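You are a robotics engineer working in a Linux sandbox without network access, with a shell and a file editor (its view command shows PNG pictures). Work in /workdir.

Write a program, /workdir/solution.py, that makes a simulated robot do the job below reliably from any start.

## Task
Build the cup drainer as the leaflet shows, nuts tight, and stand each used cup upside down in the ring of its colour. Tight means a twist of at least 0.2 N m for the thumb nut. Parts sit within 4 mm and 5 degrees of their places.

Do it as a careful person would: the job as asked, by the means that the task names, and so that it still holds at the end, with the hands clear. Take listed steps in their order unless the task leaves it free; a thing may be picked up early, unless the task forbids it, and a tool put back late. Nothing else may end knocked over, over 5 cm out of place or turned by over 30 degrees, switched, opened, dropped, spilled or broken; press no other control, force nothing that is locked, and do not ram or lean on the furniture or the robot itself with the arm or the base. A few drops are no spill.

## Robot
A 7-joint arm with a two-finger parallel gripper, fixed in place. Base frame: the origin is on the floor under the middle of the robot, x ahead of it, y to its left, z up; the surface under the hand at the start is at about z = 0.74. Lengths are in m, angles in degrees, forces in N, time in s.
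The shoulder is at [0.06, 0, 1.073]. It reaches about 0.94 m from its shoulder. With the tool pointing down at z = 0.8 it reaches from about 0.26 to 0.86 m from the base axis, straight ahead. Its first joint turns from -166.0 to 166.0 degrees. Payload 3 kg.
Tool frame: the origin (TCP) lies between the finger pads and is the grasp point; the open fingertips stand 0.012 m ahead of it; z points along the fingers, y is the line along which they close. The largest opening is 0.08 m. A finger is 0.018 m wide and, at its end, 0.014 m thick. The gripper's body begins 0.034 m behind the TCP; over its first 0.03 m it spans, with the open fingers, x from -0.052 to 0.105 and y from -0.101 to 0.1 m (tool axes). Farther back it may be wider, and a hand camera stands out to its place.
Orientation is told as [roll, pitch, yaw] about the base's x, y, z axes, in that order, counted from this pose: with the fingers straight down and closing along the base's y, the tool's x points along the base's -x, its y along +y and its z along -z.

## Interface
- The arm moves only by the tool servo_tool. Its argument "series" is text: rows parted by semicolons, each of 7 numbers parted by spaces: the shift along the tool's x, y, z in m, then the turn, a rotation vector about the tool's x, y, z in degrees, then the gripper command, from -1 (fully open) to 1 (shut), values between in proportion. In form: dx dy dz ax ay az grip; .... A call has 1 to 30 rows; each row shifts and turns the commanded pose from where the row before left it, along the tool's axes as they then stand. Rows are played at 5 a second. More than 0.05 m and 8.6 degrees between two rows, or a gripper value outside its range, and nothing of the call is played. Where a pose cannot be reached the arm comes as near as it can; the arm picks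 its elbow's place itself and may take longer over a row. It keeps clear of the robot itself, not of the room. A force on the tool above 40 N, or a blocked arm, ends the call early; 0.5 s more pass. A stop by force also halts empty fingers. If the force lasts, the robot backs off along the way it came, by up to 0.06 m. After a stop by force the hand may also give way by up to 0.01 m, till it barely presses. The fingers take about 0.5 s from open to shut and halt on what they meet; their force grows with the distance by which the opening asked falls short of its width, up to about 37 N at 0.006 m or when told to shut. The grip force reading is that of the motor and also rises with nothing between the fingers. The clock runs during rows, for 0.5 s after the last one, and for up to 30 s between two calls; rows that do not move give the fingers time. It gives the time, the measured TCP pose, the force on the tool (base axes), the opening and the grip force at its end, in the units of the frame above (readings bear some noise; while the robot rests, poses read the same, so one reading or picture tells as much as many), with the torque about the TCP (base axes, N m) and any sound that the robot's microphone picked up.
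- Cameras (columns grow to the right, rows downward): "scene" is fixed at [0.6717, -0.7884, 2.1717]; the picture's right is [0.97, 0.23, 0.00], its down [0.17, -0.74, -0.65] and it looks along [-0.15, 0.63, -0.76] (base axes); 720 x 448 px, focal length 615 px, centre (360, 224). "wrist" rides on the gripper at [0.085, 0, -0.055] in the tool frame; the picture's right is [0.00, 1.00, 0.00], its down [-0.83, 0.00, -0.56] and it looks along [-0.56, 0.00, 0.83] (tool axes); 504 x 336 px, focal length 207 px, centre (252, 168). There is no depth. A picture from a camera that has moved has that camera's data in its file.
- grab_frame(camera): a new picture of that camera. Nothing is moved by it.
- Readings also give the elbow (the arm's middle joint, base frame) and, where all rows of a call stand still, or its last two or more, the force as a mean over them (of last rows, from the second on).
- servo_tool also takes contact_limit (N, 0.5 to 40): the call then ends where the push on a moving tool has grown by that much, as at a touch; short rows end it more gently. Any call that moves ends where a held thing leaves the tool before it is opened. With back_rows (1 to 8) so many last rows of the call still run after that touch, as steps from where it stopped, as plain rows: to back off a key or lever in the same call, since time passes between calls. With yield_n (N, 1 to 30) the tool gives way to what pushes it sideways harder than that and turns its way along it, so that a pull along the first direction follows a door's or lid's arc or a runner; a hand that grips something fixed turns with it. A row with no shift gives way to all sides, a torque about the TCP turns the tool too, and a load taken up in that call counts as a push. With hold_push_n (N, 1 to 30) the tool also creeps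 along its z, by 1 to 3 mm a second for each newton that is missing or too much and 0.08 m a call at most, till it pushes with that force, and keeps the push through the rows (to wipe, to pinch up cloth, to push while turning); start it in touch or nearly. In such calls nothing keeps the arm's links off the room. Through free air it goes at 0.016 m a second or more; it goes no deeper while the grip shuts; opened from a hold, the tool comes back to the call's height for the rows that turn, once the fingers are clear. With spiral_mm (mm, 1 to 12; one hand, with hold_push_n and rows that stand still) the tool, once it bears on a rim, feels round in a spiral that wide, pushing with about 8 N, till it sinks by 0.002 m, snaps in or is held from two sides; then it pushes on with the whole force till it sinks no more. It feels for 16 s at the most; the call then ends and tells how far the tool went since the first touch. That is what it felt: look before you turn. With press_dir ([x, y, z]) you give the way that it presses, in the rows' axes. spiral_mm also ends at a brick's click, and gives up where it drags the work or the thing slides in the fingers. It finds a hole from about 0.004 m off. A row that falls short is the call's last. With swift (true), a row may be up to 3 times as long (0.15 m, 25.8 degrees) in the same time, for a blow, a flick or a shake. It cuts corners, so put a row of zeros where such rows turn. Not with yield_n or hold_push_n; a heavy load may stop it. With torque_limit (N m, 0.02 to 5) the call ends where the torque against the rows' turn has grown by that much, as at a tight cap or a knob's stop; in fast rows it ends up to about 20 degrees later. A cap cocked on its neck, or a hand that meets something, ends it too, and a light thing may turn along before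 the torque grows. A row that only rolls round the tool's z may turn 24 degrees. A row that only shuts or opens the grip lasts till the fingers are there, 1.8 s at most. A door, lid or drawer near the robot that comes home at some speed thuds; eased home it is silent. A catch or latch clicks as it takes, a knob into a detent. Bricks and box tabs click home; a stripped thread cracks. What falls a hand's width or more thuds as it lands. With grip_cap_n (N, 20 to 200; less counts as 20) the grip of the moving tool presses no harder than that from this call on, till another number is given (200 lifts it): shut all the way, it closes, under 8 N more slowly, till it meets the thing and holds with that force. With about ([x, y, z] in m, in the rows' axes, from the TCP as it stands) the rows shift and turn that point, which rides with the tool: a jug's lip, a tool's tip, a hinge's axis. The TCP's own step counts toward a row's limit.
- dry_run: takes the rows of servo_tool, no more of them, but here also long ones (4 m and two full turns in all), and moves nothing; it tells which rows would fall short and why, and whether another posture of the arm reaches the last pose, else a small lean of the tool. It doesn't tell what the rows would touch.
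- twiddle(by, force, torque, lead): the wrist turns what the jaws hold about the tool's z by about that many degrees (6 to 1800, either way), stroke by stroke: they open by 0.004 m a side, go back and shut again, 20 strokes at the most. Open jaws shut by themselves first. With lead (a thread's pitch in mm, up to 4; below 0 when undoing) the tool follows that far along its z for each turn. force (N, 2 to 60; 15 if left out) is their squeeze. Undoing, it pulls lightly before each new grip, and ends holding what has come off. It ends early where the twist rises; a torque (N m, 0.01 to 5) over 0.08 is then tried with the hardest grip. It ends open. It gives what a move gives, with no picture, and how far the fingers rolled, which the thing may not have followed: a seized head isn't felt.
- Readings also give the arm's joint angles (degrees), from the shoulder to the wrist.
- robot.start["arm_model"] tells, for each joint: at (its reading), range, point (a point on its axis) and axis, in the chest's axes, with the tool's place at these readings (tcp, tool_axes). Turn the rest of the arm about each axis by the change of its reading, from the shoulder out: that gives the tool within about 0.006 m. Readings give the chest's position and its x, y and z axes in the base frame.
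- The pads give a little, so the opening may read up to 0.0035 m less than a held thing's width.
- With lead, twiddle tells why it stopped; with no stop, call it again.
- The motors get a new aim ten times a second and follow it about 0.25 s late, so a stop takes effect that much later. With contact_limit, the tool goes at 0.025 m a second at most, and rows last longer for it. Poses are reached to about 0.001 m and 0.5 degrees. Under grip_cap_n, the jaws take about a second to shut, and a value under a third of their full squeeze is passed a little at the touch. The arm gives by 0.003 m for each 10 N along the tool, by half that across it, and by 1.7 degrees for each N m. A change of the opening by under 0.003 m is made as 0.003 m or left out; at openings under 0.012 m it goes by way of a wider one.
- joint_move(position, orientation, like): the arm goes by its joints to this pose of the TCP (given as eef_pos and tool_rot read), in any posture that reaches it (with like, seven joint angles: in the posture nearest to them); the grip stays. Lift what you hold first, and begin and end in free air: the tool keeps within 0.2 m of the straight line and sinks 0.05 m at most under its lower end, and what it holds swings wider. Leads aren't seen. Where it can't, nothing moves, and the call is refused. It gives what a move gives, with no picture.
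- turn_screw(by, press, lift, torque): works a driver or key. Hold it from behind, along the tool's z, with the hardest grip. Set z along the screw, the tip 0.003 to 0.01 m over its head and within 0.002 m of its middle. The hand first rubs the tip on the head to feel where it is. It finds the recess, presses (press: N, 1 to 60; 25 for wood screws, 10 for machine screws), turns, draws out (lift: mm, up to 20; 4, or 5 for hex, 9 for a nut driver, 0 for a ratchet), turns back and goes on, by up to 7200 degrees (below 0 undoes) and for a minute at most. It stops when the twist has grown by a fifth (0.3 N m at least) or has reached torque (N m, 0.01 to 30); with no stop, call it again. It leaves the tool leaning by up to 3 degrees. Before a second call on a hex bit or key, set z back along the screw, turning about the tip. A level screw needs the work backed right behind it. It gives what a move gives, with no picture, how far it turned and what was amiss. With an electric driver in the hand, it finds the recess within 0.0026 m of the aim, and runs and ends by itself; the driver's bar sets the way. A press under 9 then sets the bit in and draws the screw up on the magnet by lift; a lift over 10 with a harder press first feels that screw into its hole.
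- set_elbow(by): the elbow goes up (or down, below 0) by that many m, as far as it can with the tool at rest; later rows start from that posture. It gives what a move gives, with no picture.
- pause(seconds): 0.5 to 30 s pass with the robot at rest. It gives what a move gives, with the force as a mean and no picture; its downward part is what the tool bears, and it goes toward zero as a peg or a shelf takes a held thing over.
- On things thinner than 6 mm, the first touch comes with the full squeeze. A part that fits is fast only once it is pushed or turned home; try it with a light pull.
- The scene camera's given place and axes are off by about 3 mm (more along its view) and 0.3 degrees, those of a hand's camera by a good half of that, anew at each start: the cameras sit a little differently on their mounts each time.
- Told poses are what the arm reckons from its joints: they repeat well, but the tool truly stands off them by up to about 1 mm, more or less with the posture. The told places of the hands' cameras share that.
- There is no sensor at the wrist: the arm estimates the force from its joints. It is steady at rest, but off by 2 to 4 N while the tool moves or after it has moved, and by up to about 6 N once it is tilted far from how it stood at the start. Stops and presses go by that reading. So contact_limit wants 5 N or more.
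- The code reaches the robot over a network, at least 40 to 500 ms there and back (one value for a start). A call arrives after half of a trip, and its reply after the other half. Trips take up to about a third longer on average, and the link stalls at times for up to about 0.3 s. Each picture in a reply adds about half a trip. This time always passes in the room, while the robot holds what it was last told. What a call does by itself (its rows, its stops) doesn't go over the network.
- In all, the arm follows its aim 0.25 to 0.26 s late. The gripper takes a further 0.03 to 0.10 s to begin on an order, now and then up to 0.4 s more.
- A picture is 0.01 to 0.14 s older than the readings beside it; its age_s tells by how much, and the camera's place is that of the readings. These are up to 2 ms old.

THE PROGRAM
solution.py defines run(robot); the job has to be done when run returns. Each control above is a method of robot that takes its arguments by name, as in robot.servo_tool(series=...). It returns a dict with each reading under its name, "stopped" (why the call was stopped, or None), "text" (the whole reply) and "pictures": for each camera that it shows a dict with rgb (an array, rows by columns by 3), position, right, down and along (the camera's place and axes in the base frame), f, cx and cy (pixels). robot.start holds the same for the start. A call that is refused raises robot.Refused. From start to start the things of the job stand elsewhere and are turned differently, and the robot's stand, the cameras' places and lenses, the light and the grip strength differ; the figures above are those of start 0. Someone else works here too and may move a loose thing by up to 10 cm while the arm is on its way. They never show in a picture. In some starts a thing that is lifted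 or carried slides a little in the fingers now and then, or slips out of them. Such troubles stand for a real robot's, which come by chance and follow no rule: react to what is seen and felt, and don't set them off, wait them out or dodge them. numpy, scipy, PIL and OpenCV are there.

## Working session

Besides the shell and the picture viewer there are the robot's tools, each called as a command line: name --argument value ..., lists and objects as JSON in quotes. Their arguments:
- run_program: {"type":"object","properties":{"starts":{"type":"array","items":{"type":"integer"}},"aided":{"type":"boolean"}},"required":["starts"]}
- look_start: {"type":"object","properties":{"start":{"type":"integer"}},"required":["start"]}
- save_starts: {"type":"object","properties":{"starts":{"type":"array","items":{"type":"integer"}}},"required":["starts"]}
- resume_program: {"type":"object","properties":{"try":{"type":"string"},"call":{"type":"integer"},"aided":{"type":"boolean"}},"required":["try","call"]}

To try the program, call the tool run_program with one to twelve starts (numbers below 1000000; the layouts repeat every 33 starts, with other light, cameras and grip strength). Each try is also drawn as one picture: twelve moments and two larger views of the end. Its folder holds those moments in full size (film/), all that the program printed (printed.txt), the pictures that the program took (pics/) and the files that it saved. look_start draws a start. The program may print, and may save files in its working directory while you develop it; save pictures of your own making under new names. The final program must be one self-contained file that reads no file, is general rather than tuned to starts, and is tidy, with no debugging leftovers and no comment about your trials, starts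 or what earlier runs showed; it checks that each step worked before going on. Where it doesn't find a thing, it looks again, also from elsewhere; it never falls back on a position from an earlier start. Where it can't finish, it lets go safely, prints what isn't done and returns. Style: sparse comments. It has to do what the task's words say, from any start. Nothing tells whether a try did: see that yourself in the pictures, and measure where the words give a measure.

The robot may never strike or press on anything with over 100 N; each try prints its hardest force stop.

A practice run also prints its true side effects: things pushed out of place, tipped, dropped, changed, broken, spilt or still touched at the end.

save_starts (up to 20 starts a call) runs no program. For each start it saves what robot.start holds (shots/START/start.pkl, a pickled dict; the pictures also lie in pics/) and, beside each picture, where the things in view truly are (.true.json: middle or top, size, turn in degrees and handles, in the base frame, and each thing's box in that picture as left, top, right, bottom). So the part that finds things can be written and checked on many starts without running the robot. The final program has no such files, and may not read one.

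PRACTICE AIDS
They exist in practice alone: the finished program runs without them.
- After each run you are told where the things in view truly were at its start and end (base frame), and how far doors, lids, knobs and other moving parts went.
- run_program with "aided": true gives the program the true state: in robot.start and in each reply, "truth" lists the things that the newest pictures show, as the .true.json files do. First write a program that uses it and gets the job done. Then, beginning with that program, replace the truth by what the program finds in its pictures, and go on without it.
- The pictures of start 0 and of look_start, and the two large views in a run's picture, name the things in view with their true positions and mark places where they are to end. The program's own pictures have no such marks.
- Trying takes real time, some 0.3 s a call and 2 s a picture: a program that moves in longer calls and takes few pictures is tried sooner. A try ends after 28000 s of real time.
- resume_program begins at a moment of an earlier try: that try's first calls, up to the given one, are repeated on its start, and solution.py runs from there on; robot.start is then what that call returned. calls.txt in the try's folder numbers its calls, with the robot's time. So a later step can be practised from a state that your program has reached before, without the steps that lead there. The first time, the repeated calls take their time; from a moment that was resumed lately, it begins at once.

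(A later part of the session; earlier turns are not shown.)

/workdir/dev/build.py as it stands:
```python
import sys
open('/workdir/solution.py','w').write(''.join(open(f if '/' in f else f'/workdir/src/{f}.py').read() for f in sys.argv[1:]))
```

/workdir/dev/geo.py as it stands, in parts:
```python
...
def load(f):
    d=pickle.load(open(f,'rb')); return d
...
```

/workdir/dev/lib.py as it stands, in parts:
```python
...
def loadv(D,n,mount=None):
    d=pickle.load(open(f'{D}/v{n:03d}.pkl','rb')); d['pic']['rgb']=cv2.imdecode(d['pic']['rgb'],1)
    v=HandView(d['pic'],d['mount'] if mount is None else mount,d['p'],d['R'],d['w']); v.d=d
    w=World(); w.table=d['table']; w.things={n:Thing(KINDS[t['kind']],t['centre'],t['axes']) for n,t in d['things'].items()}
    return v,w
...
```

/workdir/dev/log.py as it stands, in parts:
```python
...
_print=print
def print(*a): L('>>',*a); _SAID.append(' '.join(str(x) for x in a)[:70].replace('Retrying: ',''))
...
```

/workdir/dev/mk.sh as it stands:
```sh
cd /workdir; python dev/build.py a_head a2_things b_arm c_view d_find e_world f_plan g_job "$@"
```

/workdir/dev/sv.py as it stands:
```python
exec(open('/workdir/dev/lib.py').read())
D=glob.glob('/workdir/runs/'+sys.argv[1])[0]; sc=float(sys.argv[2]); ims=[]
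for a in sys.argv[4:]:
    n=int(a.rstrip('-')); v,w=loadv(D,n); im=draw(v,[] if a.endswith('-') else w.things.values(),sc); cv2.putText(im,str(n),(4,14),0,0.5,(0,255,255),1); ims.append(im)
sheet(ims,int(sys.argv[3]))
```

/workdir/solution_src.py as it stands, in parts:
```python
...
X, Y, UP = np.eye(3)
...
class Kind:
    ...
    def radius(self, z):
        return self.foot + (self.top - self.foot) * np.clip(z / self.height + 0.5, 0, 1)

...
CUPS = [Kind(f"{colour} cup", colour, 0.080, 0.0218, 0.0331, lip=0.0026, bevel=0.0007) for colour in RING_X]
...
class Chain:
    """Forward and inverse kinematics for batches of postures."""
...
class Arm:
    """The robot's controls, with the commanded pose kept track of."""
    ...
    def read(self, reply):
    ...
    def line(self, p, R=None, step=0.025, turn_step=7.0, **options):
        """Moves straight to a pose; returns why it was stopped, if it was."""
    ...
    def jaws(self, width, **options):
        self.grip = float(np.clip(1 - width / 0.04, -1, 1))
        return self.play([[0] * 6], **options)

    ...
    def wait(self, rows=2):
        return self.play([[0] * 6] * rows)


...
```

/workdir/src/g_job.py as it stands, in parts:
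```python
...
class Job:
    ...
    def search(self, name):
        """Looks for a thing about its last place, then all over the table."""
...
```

```bash
cd /workdir; grep -n "teal" runs/035_start1/log.txt | head -8 | cut -c1-200; awk '/FETCH teal/{f=1} f' runs/035_start1/log.txt | head -60 | cut -c1-190
```

```text
3: find teal cup True 0.85/4.6 a0.70 (0.3 0.5 0.3)
167:[c460 v81 t874 cpu87] FETCH teal cup 
177:[c488 v86 t908 cpu92] FETCH teal cup 
186:[c516 v91 t941 cpu97] SEARCH teal cup
187: find teal cup True 0.85/3.0 a0.87 (0.3 0.8 -0.6) 83/83
189:[c527 v94 t954 cpu99] FETCH teal cup 
199:[c556 v99 t992 cpu104] FETCH teal cup 
212:[c594 v107 t1035 cpu107] SEARCH teal cup
[c460 v81 t874 cpu87] FETCH teal cup 
[c460 v81 t874 cpu89] take [ 8.6  0.  23.5] lean20.0 side0.0 yaw-150 tilt20 roll-0 cost1.7 q [  63   63    2   56   10   78 -149]
  watch v82 0.83/1.0 a0.76 (0.7 0.1 0.4) 
  watch v83 0.66/1.0 a0.70 (0.8 0.0 -0.1) 
  jaws 57.6 0.0595 12.8
  hold v84 0.68/0.7 a0.82 [ 8.8  0.  24.3] lean20.1 side0.2 w 0.0593 12.5 (0.1 0.1 0.1)
[c475 v84 t893 cpu91] put base [0.38 0.06 0.02] tilt0
  hold v85 0.76/0.7 a0.62 [ 8.5  0.2 24.4] lean18.8 side0.4 w 0.0593 12.2 (0.4 -0.2 -0.0) 1/0
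  lower True [-0.   0.2  0.2] yaw160 tilt19 roll-0
  left v86 0.80/1.0 a0.61 off [-0.1  0.1  0. ] (0.3 -0.5 -0.1)
[c488 v86 t908 cpu92] FETCH teal cup 
[c488 v86 t908 cpu94] take [16.1  0.  24.2] lean40.0 side0.0 yaw130 tilt40 roll-0 cost1.4 q [  14   51    7   83   35   67 -131]
  watch v87 0.85/1.0 a0.67 (1.5 -1.0 0.7) 
  watch v88 0.86/1.0 a0.59 (1.3 -1.0 0.5) 
  jaws 60.0 0.0648 14.9
  hold v89 0.85/0.7 a0.31 [15.7  0.  24.5] lean39.7 side0.0 w 0.0621 14.9 (1.2 -0.8 0.1)
[c502 v89 t924 cpu96] put base [0.38  0.06  0.008] tilt80
  hold v90 0.92/0.8 a0.55 [15.8 -1.2 25.6] lean40.5 side0.1 w 0.0619 14.4 (1.4 1.2 0.1) 81/80
  lower True [-0.1  0.3  0.6] yaw140 tilt-40 roll0
[c516 v91 t941 cpu97] SEARCH teal cup
 find teal cup True 0.85/3.0 a0.87 (0.3 0.8 -0.6) 83/83
  left v94 0.86/1.0 a0.84 off [-4.1 -3.6  1.2] (0.3 0.8 -0.6) 83/83
[c527 v94 t954 cpu99] FETCH teal cup 
[c527 v94 t954 cpu100] take [19.2  0.  16.1] lean-130.0 side0.0 yaw-36 tilt-47 roll-4 cost2.2 q [11 64  7 67 34 80 38]
  watch v95 0.90/1.0 a0.72 (0.2 0.8 -0.2) 82/83 
  watch v96 0.83/1.0 a0.55 (0.1 0.9 0.1) 83/83 
  jaws 44.8 0.0465 9.8
  hold v97 0.78/0.8 a0.33 [19.5 -0.  15.6] lean-130.3 side-0.3 w 0.0465 9.5 (0.3 -0.0 0.4) 83/83
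[c542 v97 t974 cpu103] put base [0.38 0.06 0.02] tilt180
  hold v98 0.76/0.8 a0.49 [18.  -0.5 20.7] lean-132.4 side0.3 w 0.0465 9.6 (-3.4 3.7 -2.2) 178/180
  lower True [0.4 0.7 0.5] yaw130 tilt48 roll0
  left v99 0.83/1.0 a0.68 off [ 0.4 -0.  -0. ] (-1.2 2.3 -2.2) 180/176
[c556 v99 t992 cpu104] FETCH teal cup 
[c556 v99 t992 cpu104] take [ 0.  0. 25.] lean-180.0 side0.0 yaw60 tilt0 roll0 cost0.1 q [ 28  41   0  99   0  40 -32]
  watch v100 0.76/1.0 a0.52 (-0.4 1.1 -0.3) 180/176 
  watch v101 0.68/1.0 a0.70 (-0.3 1.4 -0.4) 176/176 
  jaws 44.7 0.0469 14.4
  hold v102 0.68/0.9 a0.53 [ 0.1 -0.  25.5] lean179.9 side0.0 w 0.0467 13.2 (0.4 0.1 -0.7) 176/176
[c572 v102 t1011 cpu105] put hopper [0.   0.   0.04] tilt180
  hold v103 0.71/0.8 a0.64 [-0.2  0.4 27.9] lean179.0 side-0.2 w 0.0462 11.3 (-1.0 0.6 -1.1) 179/179
  sighted hopper [-0.  -0.4 -0.1] 0.01
  hold v104 0.73/0.4 a0.50 [-0.2  0.4 27.9] lean179.0 side-0.2 w 0.046 11.0 (-0.2 1.3 -0.4) 180/178
  lower True [ 0.4 -0.  -1.2] yaw95 tilt-1 roll0
  left v105 0.53/0.6 a0.45 off [ 0.1 -0.2 -0. ] (-0.6 -20.9 12.8) 180/116
[c586 v105 t1025 cpu105] inspect
[c594 v107 t1035 cpu107] SEARCH teal cup
 find teal cup False  
 find teal cup False  
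 find teal cup False  
>> Retrying: the teal cup was not found
[c634 v118 t1084 cpu119] SEARCH teal cup
 find teal cup False  
 find teal cup False  
>> Retrying: the teal cup was not found
[c665 v126 t1130 cpu127] SEARCH teal cup
 find teal cup False  
 find teal cup False  
>> Retrying: the teal cup was not found
[c696 v134 t1176 cpu136] SEARCH teal cup
 find teal cup True 0.76/2.6 a0.66 (-0.6 0.5 0.1) 117/116
```

```bash
cd /workdir && awk '/FETCH first nut/{f=1} f' runs/035_start8/log.txt | head -50 | cut -c1-190; grep -B12 -A3 "STOP.*force" runs/035_start5/log.txt | cut -c1-190 | head -60
```

```text
[c122 v27 t176 cpu48] FETCH first nut BLOCKER
[c122 v27 t176 cpu51] take [0. 0. 5.] lean-0.0 side0.0 yaw-140 tilt-0 roll0 cost0.6 q [  57   36    0  121    0   23 -163]
  watch v28 0.84/1.0 a0.71 (0.3 -0.6 -0.6) 7/0 
>> Retrying: the first nut lies differently
[c127 v28 t188 cpu51] FETCH first nut BLOCKER
[c127 v28 t188 cpu55] take [0. 0. 9.] lean-0.0 side0.0 yaw-140 tilt7 roll-4 cost0.4 q [  58   37   -1  115   -2   35 -160]
  watch v29 0.75/1.0 a0.78 (0.1 -0.5 -0.6) 10/0 
  watch v30 0.16/1.0 a0.70 (0.1 0.0 -0.7) 
  hold v31 0.39/0.6 a0.44 [ 0.5 -0.   9. ] lean9.3 side2.7 w 0.0269 42.4 (-0.4 0.4 -1.5) 0/2
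[c140 v31 t204 cpu58] put base [ 0.62   0.04  -0.011] tilt0
  hold v32 0.57/0.6 a0.77 [0.5 0.  9. ] lean9.3 side2.7 w 0.0269 41.7 (-0.6 0.7 -1.2) 0/1
  lower True [ 0.7  0.  -1.4] yaw150 tilt10 roll-3
  left v33 0.73/1.0 a0.85 off [ 0.6 -0.  -0.1] (-0.7 0.6 0.5)
[c153 v33 t223 cpu60] FETCH hopper 
[c153 v33 t223 cpu60] take [ -0. -41.   1.] lean-0.0 side0.0 yaw52 tilt0 roll-0 cost0.9 q [ 79  14   0 158   0   8  26]
  watch v34 0.93/1.0 a0.87 (0.3 -0.2 -0.8) y0.3 
  watch v35 0.81/0.5 a0.80 (0.3 -0.1 -0.7) y0.3 
  hold v36 0.82/0.6 a0.69 [ -0.2 -41.    1.7] lean0.0 side-0.0 w 0.0194 42.4 (0.0 -0.0 -1.2) y0.3
[c168 v36 t242 cpu61] put base [0.    0.    0.117] tilt0
  hold v37 0.81/0.6 a0.72 [ -0.2 -41.    1.7] lean0.0 side-0.0 w 0.0194 42.5 (-0.5 0.3 -1.2) y-0.0
  sighted base [-0.2  0.1 -0.2] 0.07
  lower True [-0.5  0.3 -0.8] yaw45 tilt0 roll0
  left v38 0.94/1.0 a0.84 off [-0.5  0.1 -0.4] (0.4 0.1 -0.6) y0.0
[c180 v38 t257 cpu62] inspect
 inspected bea 0.00/0.0 a0.00(0.3 -1.1 -0.4); fir 0.00/0.0 a0.00(0.2 -0.6 0.4); sec 0.00/0.0 a0.00(0.3 -0.7 0.2); hop 0.80/1.7 a0.87(0.6 0.1 -0.7) y-0.1;
[c187 v40 t264 cpu64] FETCH first nut 
[c187 v40 t264 cpu64] take [0. 0. 5.] lean-0.0 side0.0 yaw50 tilt-0 roll0 cost0.1 q [  5  49   0  94   0  37 -45]
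  watch v41 0.84/1.0 a0.87 (-0.3 0.4 -0.2) 
  watch v42 0.64/1.0 a0.44 (-0.4 0.6 -0.5) 
  hold v43 0.80/0.6 a0.84 [-0.7 -0.4  6.6] lean1.3 side-0.2 w 0.0272 42.1 (0.6 0.6 -1.3) 1/0
[c200 v43 t280 cpu65] put hopper [-0.142  0.     0.016] tilt0
  STOP joint_move the held thing left the tool; the commanded pose is now the measured one
  TEXT joint_move heard: thud
>> Retrying: the held thing left the tool; the commanded pose is now the measured one
[c206 v44 t289 cpu65] SEARCH first nut
 find first nut True 0.67/2.3 a0.71 (-0.2 -2.6 4.3) 126/0
>> Retrying: the first nut is not in the fingers
[c217 v47 t302 cpu67] FETCH first nut 
[c217 v47 t302 cpu67] SEARCH first nut
 find first nut True 0.75/2.2 a0.65 (-0.1 -1.4 2.0)
>> Retrying: the first nut is out of the hand's reach
[c229 v50 t317 cpu71] FETCH teal cup BLOCKER
[c229 v50 t317 cpu73] take [ 0.  0. 25.] lean-0.0 side0.0 yaw-110 tilt0 roll-0 cost0.9 q [  70   39    0  103    0   38 -180]
  watch v51 0.72/1.0 a0.54 (-0.1 -0.3 -0.5) 
  watch v52 0.74/0.8 a0.60 (0.1 -0.2 -0.7) 
  jaws 57.4 0.0585 11.6
  hold v53 0.76/0.8 a0.75 [-0.1 -0.  25.2] lean-0.0 side-0.0 w 0.0585 11.6 (-0.5 0.7 -0.5)
[c245 v53 t341 cpu76] put base [0.34 0.16 0.02] tilt0
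  hold v54 0.68/0.8 a0.62 [-0.1 -0.  25.2] lean-0.0 side-0.0 w 0.0585 11.4 (-0.7 0.7 -0.8)
  lower True [-0.2  0.1 -0.4] yaw-10 tilt-0 roll0
  watch v52 0.94/1.0 a0.88 (-0.8 -0.3 -0.8) 
  watch v53 0.82/1.0 a0.76 (-0.8 -0.4 -0.1) 
  hold v54 0.80/0.6 a0.84 [0.  0.  5.3] lean-0.1 side0.0 w 0.0274 39.8 (-0.8 -0.2 -0.7)
[c254 v54 t348 cpu70] put hopper [0.142 0.    0.016] tilt0
  hold v55 0.75/0.6 a0.83 [0.  0.  5.3] lean-0.1 side0.0 w 0.0274 39.9 (-0.3 -0.1 -0.6)
  sighted hopper [ 0.4 -0.7  0.2] 0.03
  lower True [-0.1  1.5 -0.6] yaw125 tilt-0 roll0
  left v56 0.92/1.0 a0.89 off [0.4 0.9 0. ] (-0.2 -0.5 -0.5)
[c267 v56 t362 cpu71] tighten second nut
  twiddle 720.0 5 [0.5806, 0.4372, 0.8979] [-0.4, -0.2, -45.3] [-0.21, -0.07, 0.06]
  twiddle 720.0 5 [0.5808, 0.4374, 0.8972] [-0.9, -0.8, -45.1] [-0.12, 0.1, 0.07]
  twiddle 720.0 5 [0.5806, 0.4376, 0.8989] [0.0, 0.0, -44.8] [-0.25, -0.04, 0.02]
  STOP twiddle the force on the tool passed its limit at 40 N (the readings are from after the stop); the commanded pose is now the measured one
  twiddle 0.0 0 [0.5796, 0.4366, 0.9042] [-0.2, 0.1, 134.8] [-0.15, 0.12, 0.12]
  TEXT twiddle stops so far: 1, the hardest at 40 N
  TEXT servo_tool stops so far: 1, the hardest at 40 N
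```

```bash
cd /workdir && grep -A14 "STOP.*force on" runs/035_start5/log.txt | cut -c1-190 | head -30; grep -n "twiddle" runs/035_start5/calls.txt | head -5; sed -n 280,290p runs/035_start5/calls.txt; for d in runs/035_start*; do echo $d $(grep -h "twiddle [0-9]\|stopped in row.*torque grew\|tighten [fs]" $d/log.txt | sed 's/  twiddle \([0-9.]*\) .*/\1/; s/.*stopped in row \([0-9]*\).*/HOME\1/; s/.*tighten.*/|/' | tr '\n' ' '); done; python dev/sv.py 035_start1 0.8 3 97- 98- 99- 100- 103- 104- 105- 106- 107-
```

```text
  STOP twiddle the force on the tool passed its limit at 40 N (the readings are from after the stop); the commanded pose is now the measured one
  twiddle 0.0 0 [0.5796, 0.4366, 0.9042] [-0.2, 0.1, 134.8] [-0.15, 0.12, 0.12]
  TEXT twiddle stops so far: 1, the hardest at 40 N
  TEXT servo_tool stops so far: 1, the hardest at 40 N
  TEXT servo_tool stops so far: 1, the hardest at 40 N
  TEXT servo_tool stops so far: 1, the hardest at 40 N
  TEXT servo_tool stops so far: 1, the hardest at 40 N
  STOP twiddle the twist at the wrist rose to the torque asked for
  twiddle 11.0 2 [0.5805, 0.4373, 0.9006] [-0.2, 0.0, 117.0] [0.06, -0.02, -0.01]
  TEXT twiddle stops so far: 1, the hardest at 40 N
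  TEXT servo_tool stops so far: 1, the hardest at 40 N
  TEXT servo_tool stops so far: 1, the hardest at 40 N
  TEXT servo_tool stops so far: 1, the hardest at 40 N
  TEXT servo_tool stops so far: 1, the hardest at 40 N
  TEXT servo_tool stops so far: 1, the hardest at 40 N
271:271 406.4 s twiddle
276:276 456.1 s twiddle
281:281 504.8 s twiddle
286:286 513.9 s twiddle
291:291 528.7 s twiddle
280 464.0 s servo_tool
281 504.8 s twiddle
282 505.6 s servo_tool
283 508.8 s servo_tool
284 512.0 s servo_tool
285 512.8 s servo_tool
286 513.9 s twiddle
287 514.9 s servo_tool
288 515.6 s servo_tool
289 516.5 s servo_tool
290 517.3 s servo_tool
runs/035_start0 | 720.0 720.0 720.0 11.0 HOME2 | 720.0 720.0 720.0 11.0 HOME3
runs/035_start1 | 720.0 720.0 720.0 2.0 HOME8 | 720.0 720.0 720.0 11.0 HOME13
runs/035_start14 | 720.0 720.0 720.0 12.0 HOME3 | 720.0 720.0 720.0 11.0 HOME4
runs/035_start3 | 720.0 720.0 720.0 88.0 HOME3 | 720.0 720.0 720.0 12.0 HOME6
runs/035_start4 | 720.0 720.0 720.0 11.0 HOME3 | 720.0 720.0 720.0 64.0 HOME3
runs/035_start5 | 720.0 720.0 720.0 0.0 11.0 HOME3 | 720.0 720.0 720.0 2.0 HOME7
runs/035_start7 | 720.0 720.0 720.0 31.0 HOME4 | 720.0 720.0 720.0 27.0 HOME5
runs/035_start8 | 720.0 720.0 720.0 11.0 HOME6
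```

View /workdir/view/a.png

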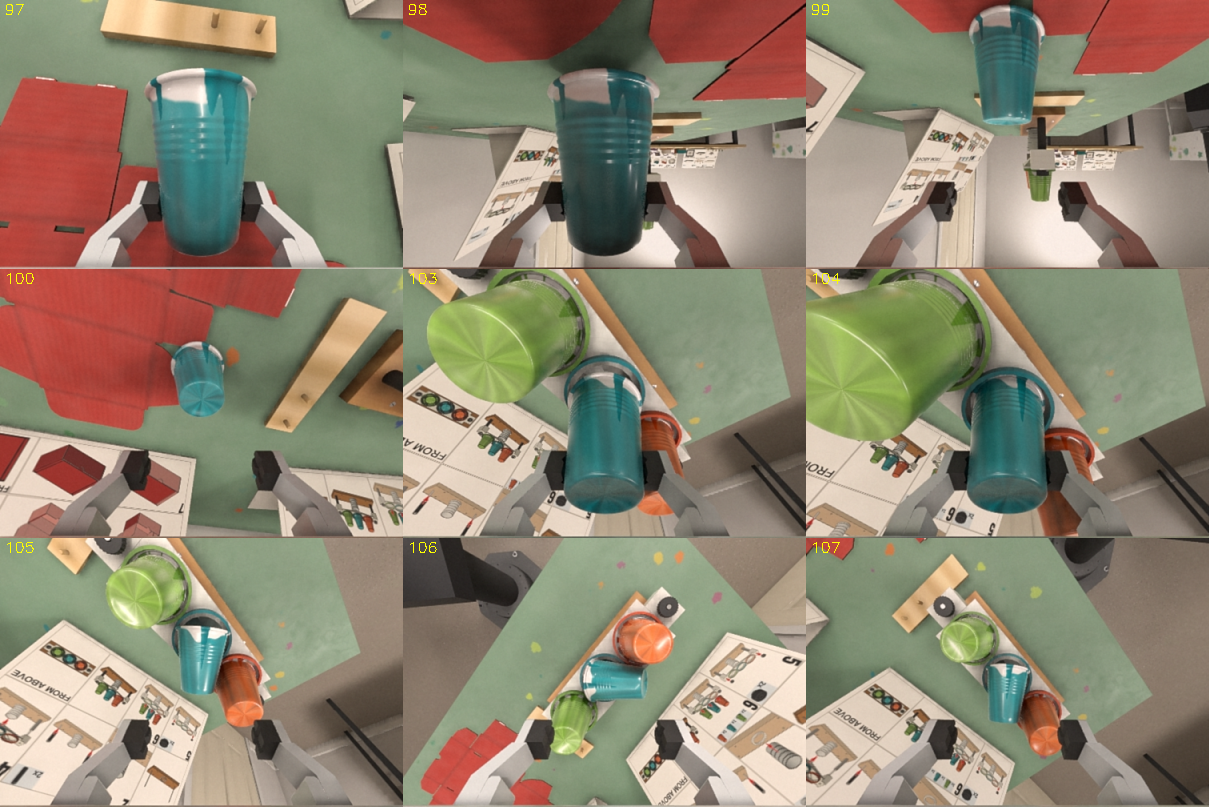

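```bash
cd /workdir && python - <<'E'
exec(open('dev/lib.py').read())
ims=[]
for D,n,box in (('035_start1',103,(170,70,340,200)),('035_start1',104,(170,90,340,220)),('035_start0',None,None)):
    if n is None: continue
    v,w=loadv('runs/'+D,n); a=v.d['pic']['rgb'][box[1]:box[3],box[0]:box[2],::-1]; ims.append(cv2.resize(a,None,fx=3.5,fy=3.5,interpolation=cv2.INTER_CUBIC))
    print([t for t in v.d['truth'] if 'teal' in t['name'] or 'hopper' in t['name']])
import re
L=open('runs/035_start0/log.txt').read(); n=int(re.search(r'FETCH hopper.*?watch v\d+.*?watch v(\d+)',L,re.S).group(1))
v,w=loadv('runs/035_start0',n); a=v.d['pic']['rgb'][...,::-1]
b=cv2.resize(a,(1190,793),interpolation=cv2.INTER_CUBIC)[150:650]
cv2.imwrite('view/a.png',np.vstack([np.hstack(ims),b]))
E
```

```text
[{'name': 'drain hopper', 'centre': [0.34, 0.538, 0.86], 'size': [0.32, 0.084, 0.05], 'yaw': -45.0, 'tilt': 0, 'foot_top_z': [0.835, 0.885]}, {'name': 'used teal cup', 'centre': [0.34, 0.537, 0.943], 'size': [0.071, 0.069, 0.08], 'yaw': 145.0, 'tilt': 179, 'foot_top_z': [0.901, 0.984]}]
[{'name': 'drain hopper', 'centre': [0.34, 0.538, 0.86], 'size': [0.32, 0.084, 0.05], 'yaw': -45.0, 'tilt': 0, 'foot_top_z': [0.835, 0.885]}, {'name': 'used teal cup', 'centre': [0.34, 0.536, 0.916], 'size': [0.071, 0.069, 0.08], 'yaw': 145.0, 'tilt': 178, 'foot_top_z': [0.874, 0.959]}]
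```

View /workdir/view/a.png

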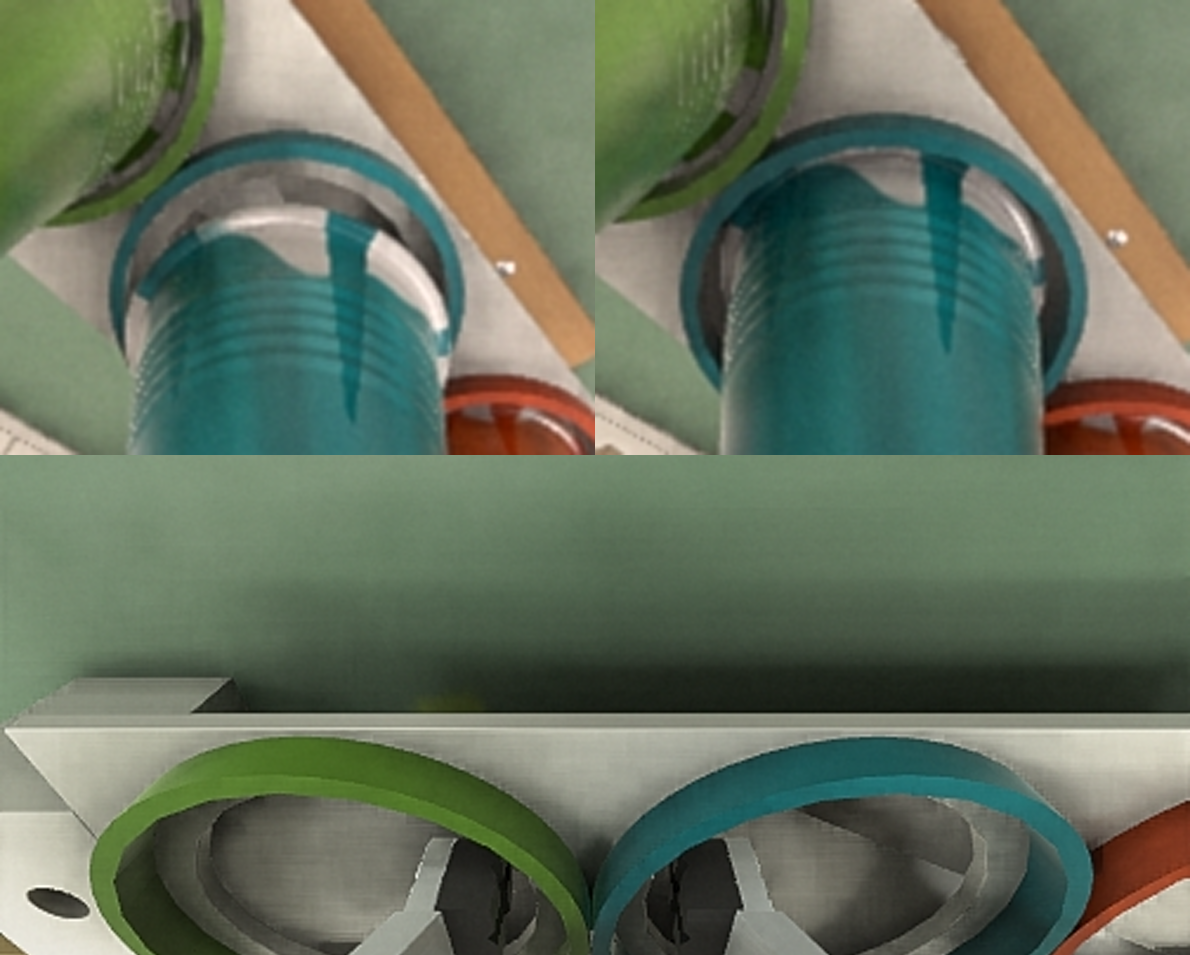

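```bash
cd /workdir && sed -n 572,587p runs/035_start1/calls.txt; cat > dev/x11.py <<'E'
Chain.__init__=lambda s,st: None
def run(robot):
    out=[]
    arm=Arm(robot); arm.grip=1-0.0447/0.04
    def tr(tag):
        d=robot.grab_frame(camera='wrist'); t=[t for t in d['truth'] if 'teal' in t['name']][0]; r=arm.reply
        out.append(f"{tag} {t['centre']} {t['size']} t{t['tilt']} {t['foot_top_z']} w{arm.width} s{arm.squeeze} F{r['contact_force']} p{arm.p}")
    tr('start')
    arm.jaws(0.0704); tr('open'); arm.wait(); tr('wait')
    for i in range(4):
        arm.line(arm.aim-0.014*arm.aim_R[:,2]); tr('up')
    _print('\n'.join(out))
E
sh dev/mk.sh dev/log.py dev/x11.py; python - <<'E'
import pickle
print(pickle.load(open('/workdir/runs/035_start1/v104.pkl','rb'))['call'])
exec(open('/workdir/dev/lib.py').read())
print(2*CUPS[0].radius(0.012-0.0279)+0.016)
E
```

```text
572 1010.7 s grab_frame
573 1012.9 s joint_move
574 1014.5 s servo_tool
575 1015.3 s servo_tool
576 1015.4 s grab_frame
577 1016.5 s servo_tool
578 1018.9 s servo_tool
579 1019.7 s servo_tool
580 1019.8 s grab_frame
581 1021.0 s servo_tool
582 1022.0 s servo_tool
583 1023.2 s servo_tool
584 1024.3 s servo_tool
585 1025.1 s servo_tool
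586 1025.2 s grab_frame
587 1027.4 s joint_move
580
0.06640825
```

```bash
cd /workdir && sed -i 's/0.0704/0.0664/' dev/x11.py && sh dev/mk.sh dev/log.py dev/x11.py
```

```text
(no output)
```

resume_program --try "035_start1" --call 580 --aided true

```text
start 1: the program ran to its end; ended at 1026 s after 13 calls; force stops 0; side effects: none; picture: runs/036_start1/film.png
truly, at the start (base frame, m): catch beaker middle [0.52, 0.509, 0.775], turned 60.0 degrees; drain hopper middle [0.266, 0.437, 0.765], turned -40.0 degrees; spacer tube middle [0.279, 0.301, 0.777], turned -94.0 degrees; spacer tube middle [0.65, 0.467, 0.777], turned -162.0 degrees; used orange cup middle [0.181, 0.72, 0.78], turned 83.0 degrees; used teal cup middle [0.341, 0.664, 0.78], turned -157.0 degrees; used green cup middle [0.086, 0.609, 0.78], turned 46.0 degrees; thumb nut middle [0.413, 0.618, 0.747], turned 30.0 degrees; thumb nut middle [0.612, 0.405, 0.747], turned -155.0 degrees; red mailer left front ear middle [0.517, 0.134, 0.741], turned to -0.0 degrees (shut 90.0, open 0.0); red mailer front wall middle [0.593, 0.056, 0.741], turned to 0.0 degrees (shut 90.0, open 0.0); red mailer left wall top middle [0.547, 0.223, 0.741], turned to 0.0 degrees (shut 90.0, open 0.0); red mailer left inner wall middle [0.525, 0.246, 0.741], turned to 0.0 degrees (shut 90.0, open 0.0); red mailer left outer wall middle [0.571, 0.2, 0.741], turned to -0.0 degrees (shut 90.0, open 0.0); red mailer middle [0.654, 0.117, 0.741], turned -45.0 degrees; red mailer left back ear middle [0.636, 0.254, 0.741], turned to 0.0 degrees (shut 90.0, open 0.0)
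truly, at the end (base frame, m): catch beaker middle [0.34, 0.537, 0.795], turned 86.0 degrees; drain hopper middle [0.34, 0.538, 0.86], turned -45.0 degrees; spacer tube middle [0.439, 0.438, 0.797], turned -89.0 degrees; spacer tube middle [0.24, 0.638, 0.797], turned -176.0 degrees; used orange cup middle [0.283, 0.597, 0.917], turned 108.0 degrees; used teal cup middle [0.34, 0.558, 0.904], turned 170.0 degrees; used green cup middle [0.398, 0.48, 0.917], turned -38.0 degrees; thumb nut middle [0.239, 0.638, 0.884], turned -43.0 degrees; thumb nut middle [0.44, 0.437, 0.884], turned 179.0 degrees; drainer leaflet middle [0.518, 0.778, 0.873], turned -37.0 degrees; peg board middle [0.523, 0.403, 0.753], turned -45.0 degrees; red mailer left inner wall middle [0.526, 0.246, 0.742], turned to -0.0 degrees (shut 90.0, open 0.0)
truly, parts that move: red mailer left front ear turns from 90 (shut) to 0 (open) degrees: -0 at the start, -0 to -0 on the way, -0 at the end; red mailer front wall turns from 90 (shut) to 0 (open) degrees: 0 at the start, 0 to 0 on the way, 0 at the end; red mailer left wall top turns from 90 (shut) to 0 (open) degrees: 0 at the start, 0 to 0 on the way, -0 at the end; red mailer left inner wall turns from 90 (shut) to 0 (open) degrees: 0 at the start, 0 to 0 on the way, -0 at the end; red mailer left outer wall turns from 90 (shut) to 0 (open) degrees: -0 at the start, -0 to -0 on the way, 0 at the end; red mailer left back ear turns from 90 (shut) to 0 (open) degrees: 0 at the start, -0.1 to 0 on the way, -0 at the end; red mailer left lid wing turns from 90 (shut) to 0 (open) degrees: 0 at the start, 0 to 0 on the way, -0 at the end; red mailer back wall turns from 90 (shut) to 0 (open) degrees: -0 at the start, -0 to -0 on the way, -0 at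 the end
start [0.34, 0.536, 0.916] [0.071, 0.069, 0.08] t178 [0.874, 0.959] w0.046 s10.9 F[-0.3, 0.5, 4.3] p[0.3402 0.5374 0.9434]
open [0.34, 0.558, 0.904] [0.071, 0.069, 0.08] t116 [0.845, 0.962] w0.0659 s0.0 F[0.0, 0.3, 1.9] p[0.3402 0.5373 0.9421]
wait [0.34, 0.558, 0.904] [0.071, 0.069, 0.08] t116 [0.846, 0.962] w0.0659 s0.0 F[0.0, 0.4, 1.9] p[0.3402 0.5373 0.9422]
up [0.34, 0.558, 0.904] [0.071, 0.069, 0.08] t116 [0.846, 0.962] w0.0659 s0.0 F[1.0, -0.2, 1.7] p[0.3397 0.537  0.9558]
up [0.34, 0.558, 0.904] [0.071, 0.069, 0.08] t116 [0.846, 0.962] w0.0659 s0.1 F[1.5, 0.7, 1.1] p[0.34   0.5374 0.9697]
up [0.34, 0.558, 0.904] [0.071, 0.069, 0.08] t116 [0.846, 0.962] w0.0659 s0.0 F[0.8, -0.1, 0.4] p[0.3397 0.5384 0.9845]
up [0.34, 0.558, 0.904] [0.071, 0.069, 0.08] t116 [0.846, 0.962] w0.0659 s0.0 F[-0.2, -1.2, 1.4] p[0.34   0.5386 0.9982]
```

```bash
cd /workdir && python - <<'E'
s=open('dev/x11.py').read()
s=s.replace("    arm.jaws(0.0664)","    arm.aim=arm.p-0.0013*UP; arm.line(arm.p+0.0015*UP); tr('eased')\n    arm.jaws(0.0664)").replace("range(4)","range(1)")
open('dev/x11.py','w').write(s)
E
sh dev/mk.sh dev/log.py dev/x11.py; grep -h -B3 "lower True" runs/035_start*/log.txt | grep -A3 "hold.* w 0.0[456]" | grep "lower" | awk '{print $0}' | sed 's/.*\[\(.*\)\].*/\1/' | awk '{print $3}' | sort -n | tr '\n' ' '
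```

```text
-2. -1.6 -1.2 -1.2 -1.1 -0.9 -0.9 -0.7 -0.7 -0.7 -0.6 -0.6 -0.5 -0.4 -0.4 -0.4 -0.4 -0.3 -0.3 -0.3 -0.2 -0.1 0. 0. 0.1 0.1 0.1 0.1 0.1 0.2 0.2 0.2 0.2 0.2 0.2 0.3 0.4 0.4 0.4 0.5 0.5 0.6 0.6 0.6 0.7 0.7 0.7 0.8 0.9 0.9 0.9 1. 1. 1. 1.1 1.3 1.4 1.6 2.2 2.5 2.5 2.6 2.8 2.9 3.1 3.1 3.1 3.2 3.3 3.3 3.3 3.3 3.4 3.7 3.9 4.1 4.5 
```

resume_program --try "035_start1" --call 580 --aided true

```text
start 1: the program ran to its end; ended at 1025 s after 9 calls; force stops 0; side effects: none; picture: runs/037_start1/film.png
truly, at the start (base frame, m): catch beaker middle [0.52, 0.509, 0.775], turned 60.0 degrees; drain hopper middle [0.266, 0.437, 0.765], turned -40.0 degrees; spacer tube middle [0.279, 0.301, 0.777], turned -94.0 degrees; spacer tube middle [0.65, 0.467, 0.777], turned -162.0 degrees; used orange cup middle [0.181, 0.72, 0.78], turned 83.0 degrees; used teal cup middle [0.341, 0.664, 0.78], turned -157.0 degrees; used green cup middle [0.086, 0.609, 0.78], turned 46.0 degrees; thumb nut middle [0.413, 0.618, 0.747], turned 30.0 degrees; thumb nut middle [0.612, 0.405, 0.747], turned -155.0 degrees; red mailer left front ear middle [0.517, 0.134, 0.741], turned to -0.0 degrees (shut 90.0, open 0.0); red mailer front wall middle [0.593, 0.056, 0.741], turned to 0.0 degrees (shut 90.0, open 0.0); red mailer left wall top middle [0.547, 0.223, 0.741], turned to 0.0 degrees (shut 90.0, open 0.0); red mailer left inner wall middle [0.525, 0.246, 0.741], turned to 0.0 degrees (shut 90.0, open 0.0); red mailer left outer wall middle [0.571, 0.2, 0.741], turned to -0.0 degrees (shut 90.0, open 0.0); red mailer middle [0.654, 0.117, 0.741], turned -45.0 degrees; red mailer left back ear middle [0.636, 0.254, 0.741], turned to 0.0 degrees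 (shut 90.0, open 0.0)
truly, at the end (base frame, m): catch beaker middle [0.34, 0.537, 0.795], turned 86.0 degrees; drain hopper middle [0.34, 0.538, 0.86], turned -45.0 degrees; spacer tube middle [0.439, 0.438, 0.797], turned -89.0 degrees; spacer tube middle [0.24, 0.638, 0.797], turned -176.0 degrees; used orange cup middle [0.283, 0.597, 0.917], turned 108.0 degrees; used teal cup middle [0.34, 0.558, 0.904], turned 170.0 degrees; used green cup middle [0.398, 0.48, 0.917], turned -38.0 degrees; thumb nut middle [0.239, 0.638, 0.884], turned -43.0 degrees; thumb nut middle [0.44, 0.437, 0.884], turned 179.0 degrees; peg board middle [0.523, 0.403, 0.753], turned -45.0 degrees; drainer leaflet middle [0.518, 0.778, 0.873], turned -37.0 degrees; red mailer left inner wall middle [0.526, 0.246, 0.742], turned to -0.0 degrees (shut 90.0, open 0.0); red mailer left wall top middle [0.549, 0.223, 0.742], turned to -0.0 degrees (shut 90.0, open 0.0)
truly, parts that move: red mailer left front ear turns from 90 (shut) to 0 (open) degrees: -0 at the start, -0 to -0 on the way, -0 at the end; red mailer front wall turns from 90 (shut) to 0 (open) degrees: 0 at the start, 0 to 0 on the way, 0 at the end; red mailer left wall top turns from 90 (shut) to 0 (open) degrees: 0 at the start, 0 to 0 on the way, -0 at the end; red mailer left inner wall turns from 90 (shut) to 0 (open) degrees: 0 at the start, 0 to 0 on the way, -0 at the end; red mailer left outer wall turns from 90 (shut) to 0 (open) degrees: -0 at the start, -0 to -0 on the way, -0 at the end; red mailer left back ear turns from 90 (shut) to 0 (open) degrees: 0 at the start, 0 to 0 on the way, 0 at the end
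start [0.34, 0.536, 0.916] [0.071, 0.069, 0.08] t178 [0.874, 0.959] w0.046 s10.4 F[-0.3, 0.5, 4.3] p[0.3401 0.5374 0.9436]
eased [0.34, 0.536, 0.918] [0.071, 0.069, 0.08] t178 [0.876, 0.96] w0.0462 s11.5 F[0.8, 0.1, 1.4] p[0.3401 0.5373 0.9447]
open [0.34, 0.558, 0.904] [0.071, 0.069, 0.08] t116 [0.846, 0.961] w0.0661 s0.0 F[0.6, -0.2, 1.2] p[0.34   0.5372 0.9452]
wait [0.34, 0.558, 0.904] [0.071, 0.069, 0.08] t116 [0.846, 0.961] w0.0661 s0.0 F[0.6, -0.2, 1.2] p[0.34   0.5372 0.9452]
up [0.34, 0.558, 0.904] [0.071, 0.069, 0.08] t116 [0.846, 0.961] w0.0661 s0.1 F[0.6, 0.3, 0.5] p[0.3399 0.538  0.9589]
```

```bash
cd /workdir && cat > dev/x11.py <<'E'
Chain.__init__=lambda s,st: None
def run(robot):
    out=[]
    arm=Arm(robot); arm.grip=1-0.0447/0.04
    def tr(tag):
        d=robot.grab_frame(camera='wrist'); t=[t for t in d['truth'] if 'teal' in t['name']][0]; r=arm.reply
        out.append(f"{tag} {t['centre']} y{t['yaw']} t{t['tilt']}"); return t
    ring=np.array([0.340,0.538,0]); z=arm.p[2]+0.001
    t=tr('start'); out.append(str([(u['name'],u['size']) for u in robot.grab_frame(camera='wrist')['truth'] if 'cup' in u['name']]))
    for d in ((0,0),(0,2),(2,0),(-2,0),(0,-1),(1.5,1.5),(-1.5,1.5),(1.5,-1.5),(-1.5,-1.5),(0,-2)):
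        arm.line(arm.aim+0.004*UP); t=tr(' held'); out.pop()
        p=arm.aim+(ring+np.r_[d,0]/1e3-t['centre'])*[1,1,0]; arm.line(p); arm.line(p+(0.917-t['centre'][2])*UP,step=0.002)
        tr(f'{d} held'); arm.jaws(0.0664); t=tr('   open'); out[-2:]=[out[-2]+out[-1]]
        if t['tilt']<170: break
        arm.line(arm.aim+(np.array(t['centre'])-arm.p)*[1,1,0]); arm.jaws(0.0447); arm.wait()
    _print('\n'.join(out))
E
sh dev/mk.sh dev/log.py dev/x11.py
```

```text
(no output)
```

resume_program --try "035_start1" --call 580 --aided true

```text
start 1: the program ran to its end; ended at 1100 s after 102 calls; force stops 0; side effects: drainer cup teal is still touched; picture: runs/038_start1/film.png
truly, at the start (base frame, m): catch beaker middle [0.52, 0.509, 0.775], turned 60.0 degrees; drain hopper middle [0.266, 0.437, 0.765], turned -40.0 degrees; spacer tube middle [0.279, 0.301, 0.777], turned -94.0 degrees; spacer tube middle [0.65, 0.467, 0.777], turned -162.0 degrees; used orange cup middle [0.181, 0.72, 0.78], turned 83.0 degrees; used teal cup middle [0.341, 0.664, 0.78], turned -157.0 degrees; used green cup middle [0.086, 0.609, 0.78], turned 46.0 degrees; thumb nut middle [0.413, 0.618, 0.747], turned 30.0 degrees; thumb nut middle [0.612, 0.405, 0.747], turned -155.0 degrees; red mailer left front ear middle [0.517, 0.134, 0.741], turned to -0.0 degrees (shut 90.0, open 0.0); red mailer front wall middle [0.593, 0.056, 0.741], turned to 0.0 degrees (shut 90.0, open 0.0); red mailer left wall top middle [0.547, 0.223, 0.741], turned to 0.0 degrees (shut 90.0, open 0.0); red mailer left inner wall middle [0.525, 0.246, 0.741], turned to 0.0 degrees (shut 90.0, open 0.0); red mailer left outer wall middle [0.571, 0.2, 0.741], turned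 to -0.0 degrees (shut 90.0, open 0.0); red mailer middle [0.654, 0.117, 0.741], turned -45.0 degrees; red mailer left back ear middle [0.636, 0.254, 0.741], turned to 0.0 degrees (shut 90.0, open 0.0)
truly, at the end (base frame, m): catch beaker middle [0.34, 0.537, 0.795], turned 86.0 degrees; drain hopper middle [0.34, 0.538, 0.86], turned -45.0 degrees; spacer tube middle [0.439, 0.438, 0.797], turned -89.0 degrees; spacer tube middle [0.24, 0.638, 0.797], turned -176.0 degrees; used orange cup middle [0.283, 0.597, 0.917], turned 108.0 degrees; used teal cup middle [0.34, 0.536, 0.917], turned 144.0 degrees; used green cup middle [0.398, 0.48, 0.917], turned -38.0 degrees; thumb nut middle [0.239, 0.638, 0.884], turned -43.0 degrees; thumb nut middle [0.44, 0.437, 0.884], turned 179.0 degrees; peg board middle [0.523, 0.403, 0.753], turned -45.0 degrees; drainer leaflet middle [0.518, 0.778, 0.873], turned -37.0 degrees; red mailer left inner wall middle [0.526, 0.246, 0.742], turned to -0.0 degrees (shut 90.0, open 0.0); red mailer left wall top middle [0.549, 0.223, 0.742], turned to -0.0 degrees (shut 90.0, open 0.0)
truly, parts that move: red mailer left front ear turns from 90 (shut) to 0 (open) degrees: -0 at the start, -0 to -0 on the way, -0 at the end; red mailer front wall turns from 90 (shut) to 0 (open) degrees: 0 at the start, 0 to 0 on the way, 0 at the end; red mailer left wall top turns from 90 (shut) to 0 (open) degrees: 0 at the start, 0 to 0 on the way, -0 at the end; red mailer left inner wall turns from 90 (shut) to 0 (open) degrees: 0 at the start, 0 to 0 on the way, -0 at the end; red mailer left outer wall turns from 90 (shut) to 0 (open) degrees: -0 at the start, -0 to -0 on the way, -0 at the end; red mailer left back ear turns from 90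 (shut) to 0 (open) degrees: 0 at the start, 0 to 0 on the way, 0 at the end
start [0.34, 0.536, 0.916] y145.0 t178
[('used orange cup', [0.071, 0.069, 0.08]), ('used teal cup', [0.071, 0.069, 0.08]), ('used green cup', [0.071, 0.069, 0.08])]
(0, 0) held [0.34, 0.538, 0.918] y145.0 t178   open [0.34, 0.537, 0.917] y145.0 t180
(0, 2) held [0.34, 0.54, 0.917] y145.0 t179   open [0.341, 0.54, 0.917] y145.0 t180
(2, 0) held [0.342, 0.538, 0.918] y145.0 t179   open [0.342, 0.539, 0.917] y145.0 t179
(-2, 0) held [0.338, 0.539, 0.917] y145.0 t179   open [0.339, 0.539, 0.917] y145.0 t180
(0, -1) held [0.34, 0.537, 0.918] y145.0 t180   open [0.339, 0.537, 0.917] y145.0 t180
(1.5, 1.5) held [0.341, 0.54, 0.917] y145.0 t180   open [0.341, 0.54, 0.917] y145.0 t179
(-1.5, 1.5) held [0.339, 0.539, 0.917] y145.0 t179   open [0.339, 0.539, 0.917] y145.0 t180
(1.5, -1.5) held [0.342, 0.536, 0.918] y145.0 t179   open [0.341, 0.536, 0.917] y145.0 t180
(-1.5, -1.5) held [0.338, 0.536, 0.917] y144.0 t179   open [0.339, 0.537, 0.917] y144.0 t180
(0, -2) held [0.34, 0.536, 0.918] y144.0 t180   open [0.34, 0.536, 0.917] y144.0 t180
```

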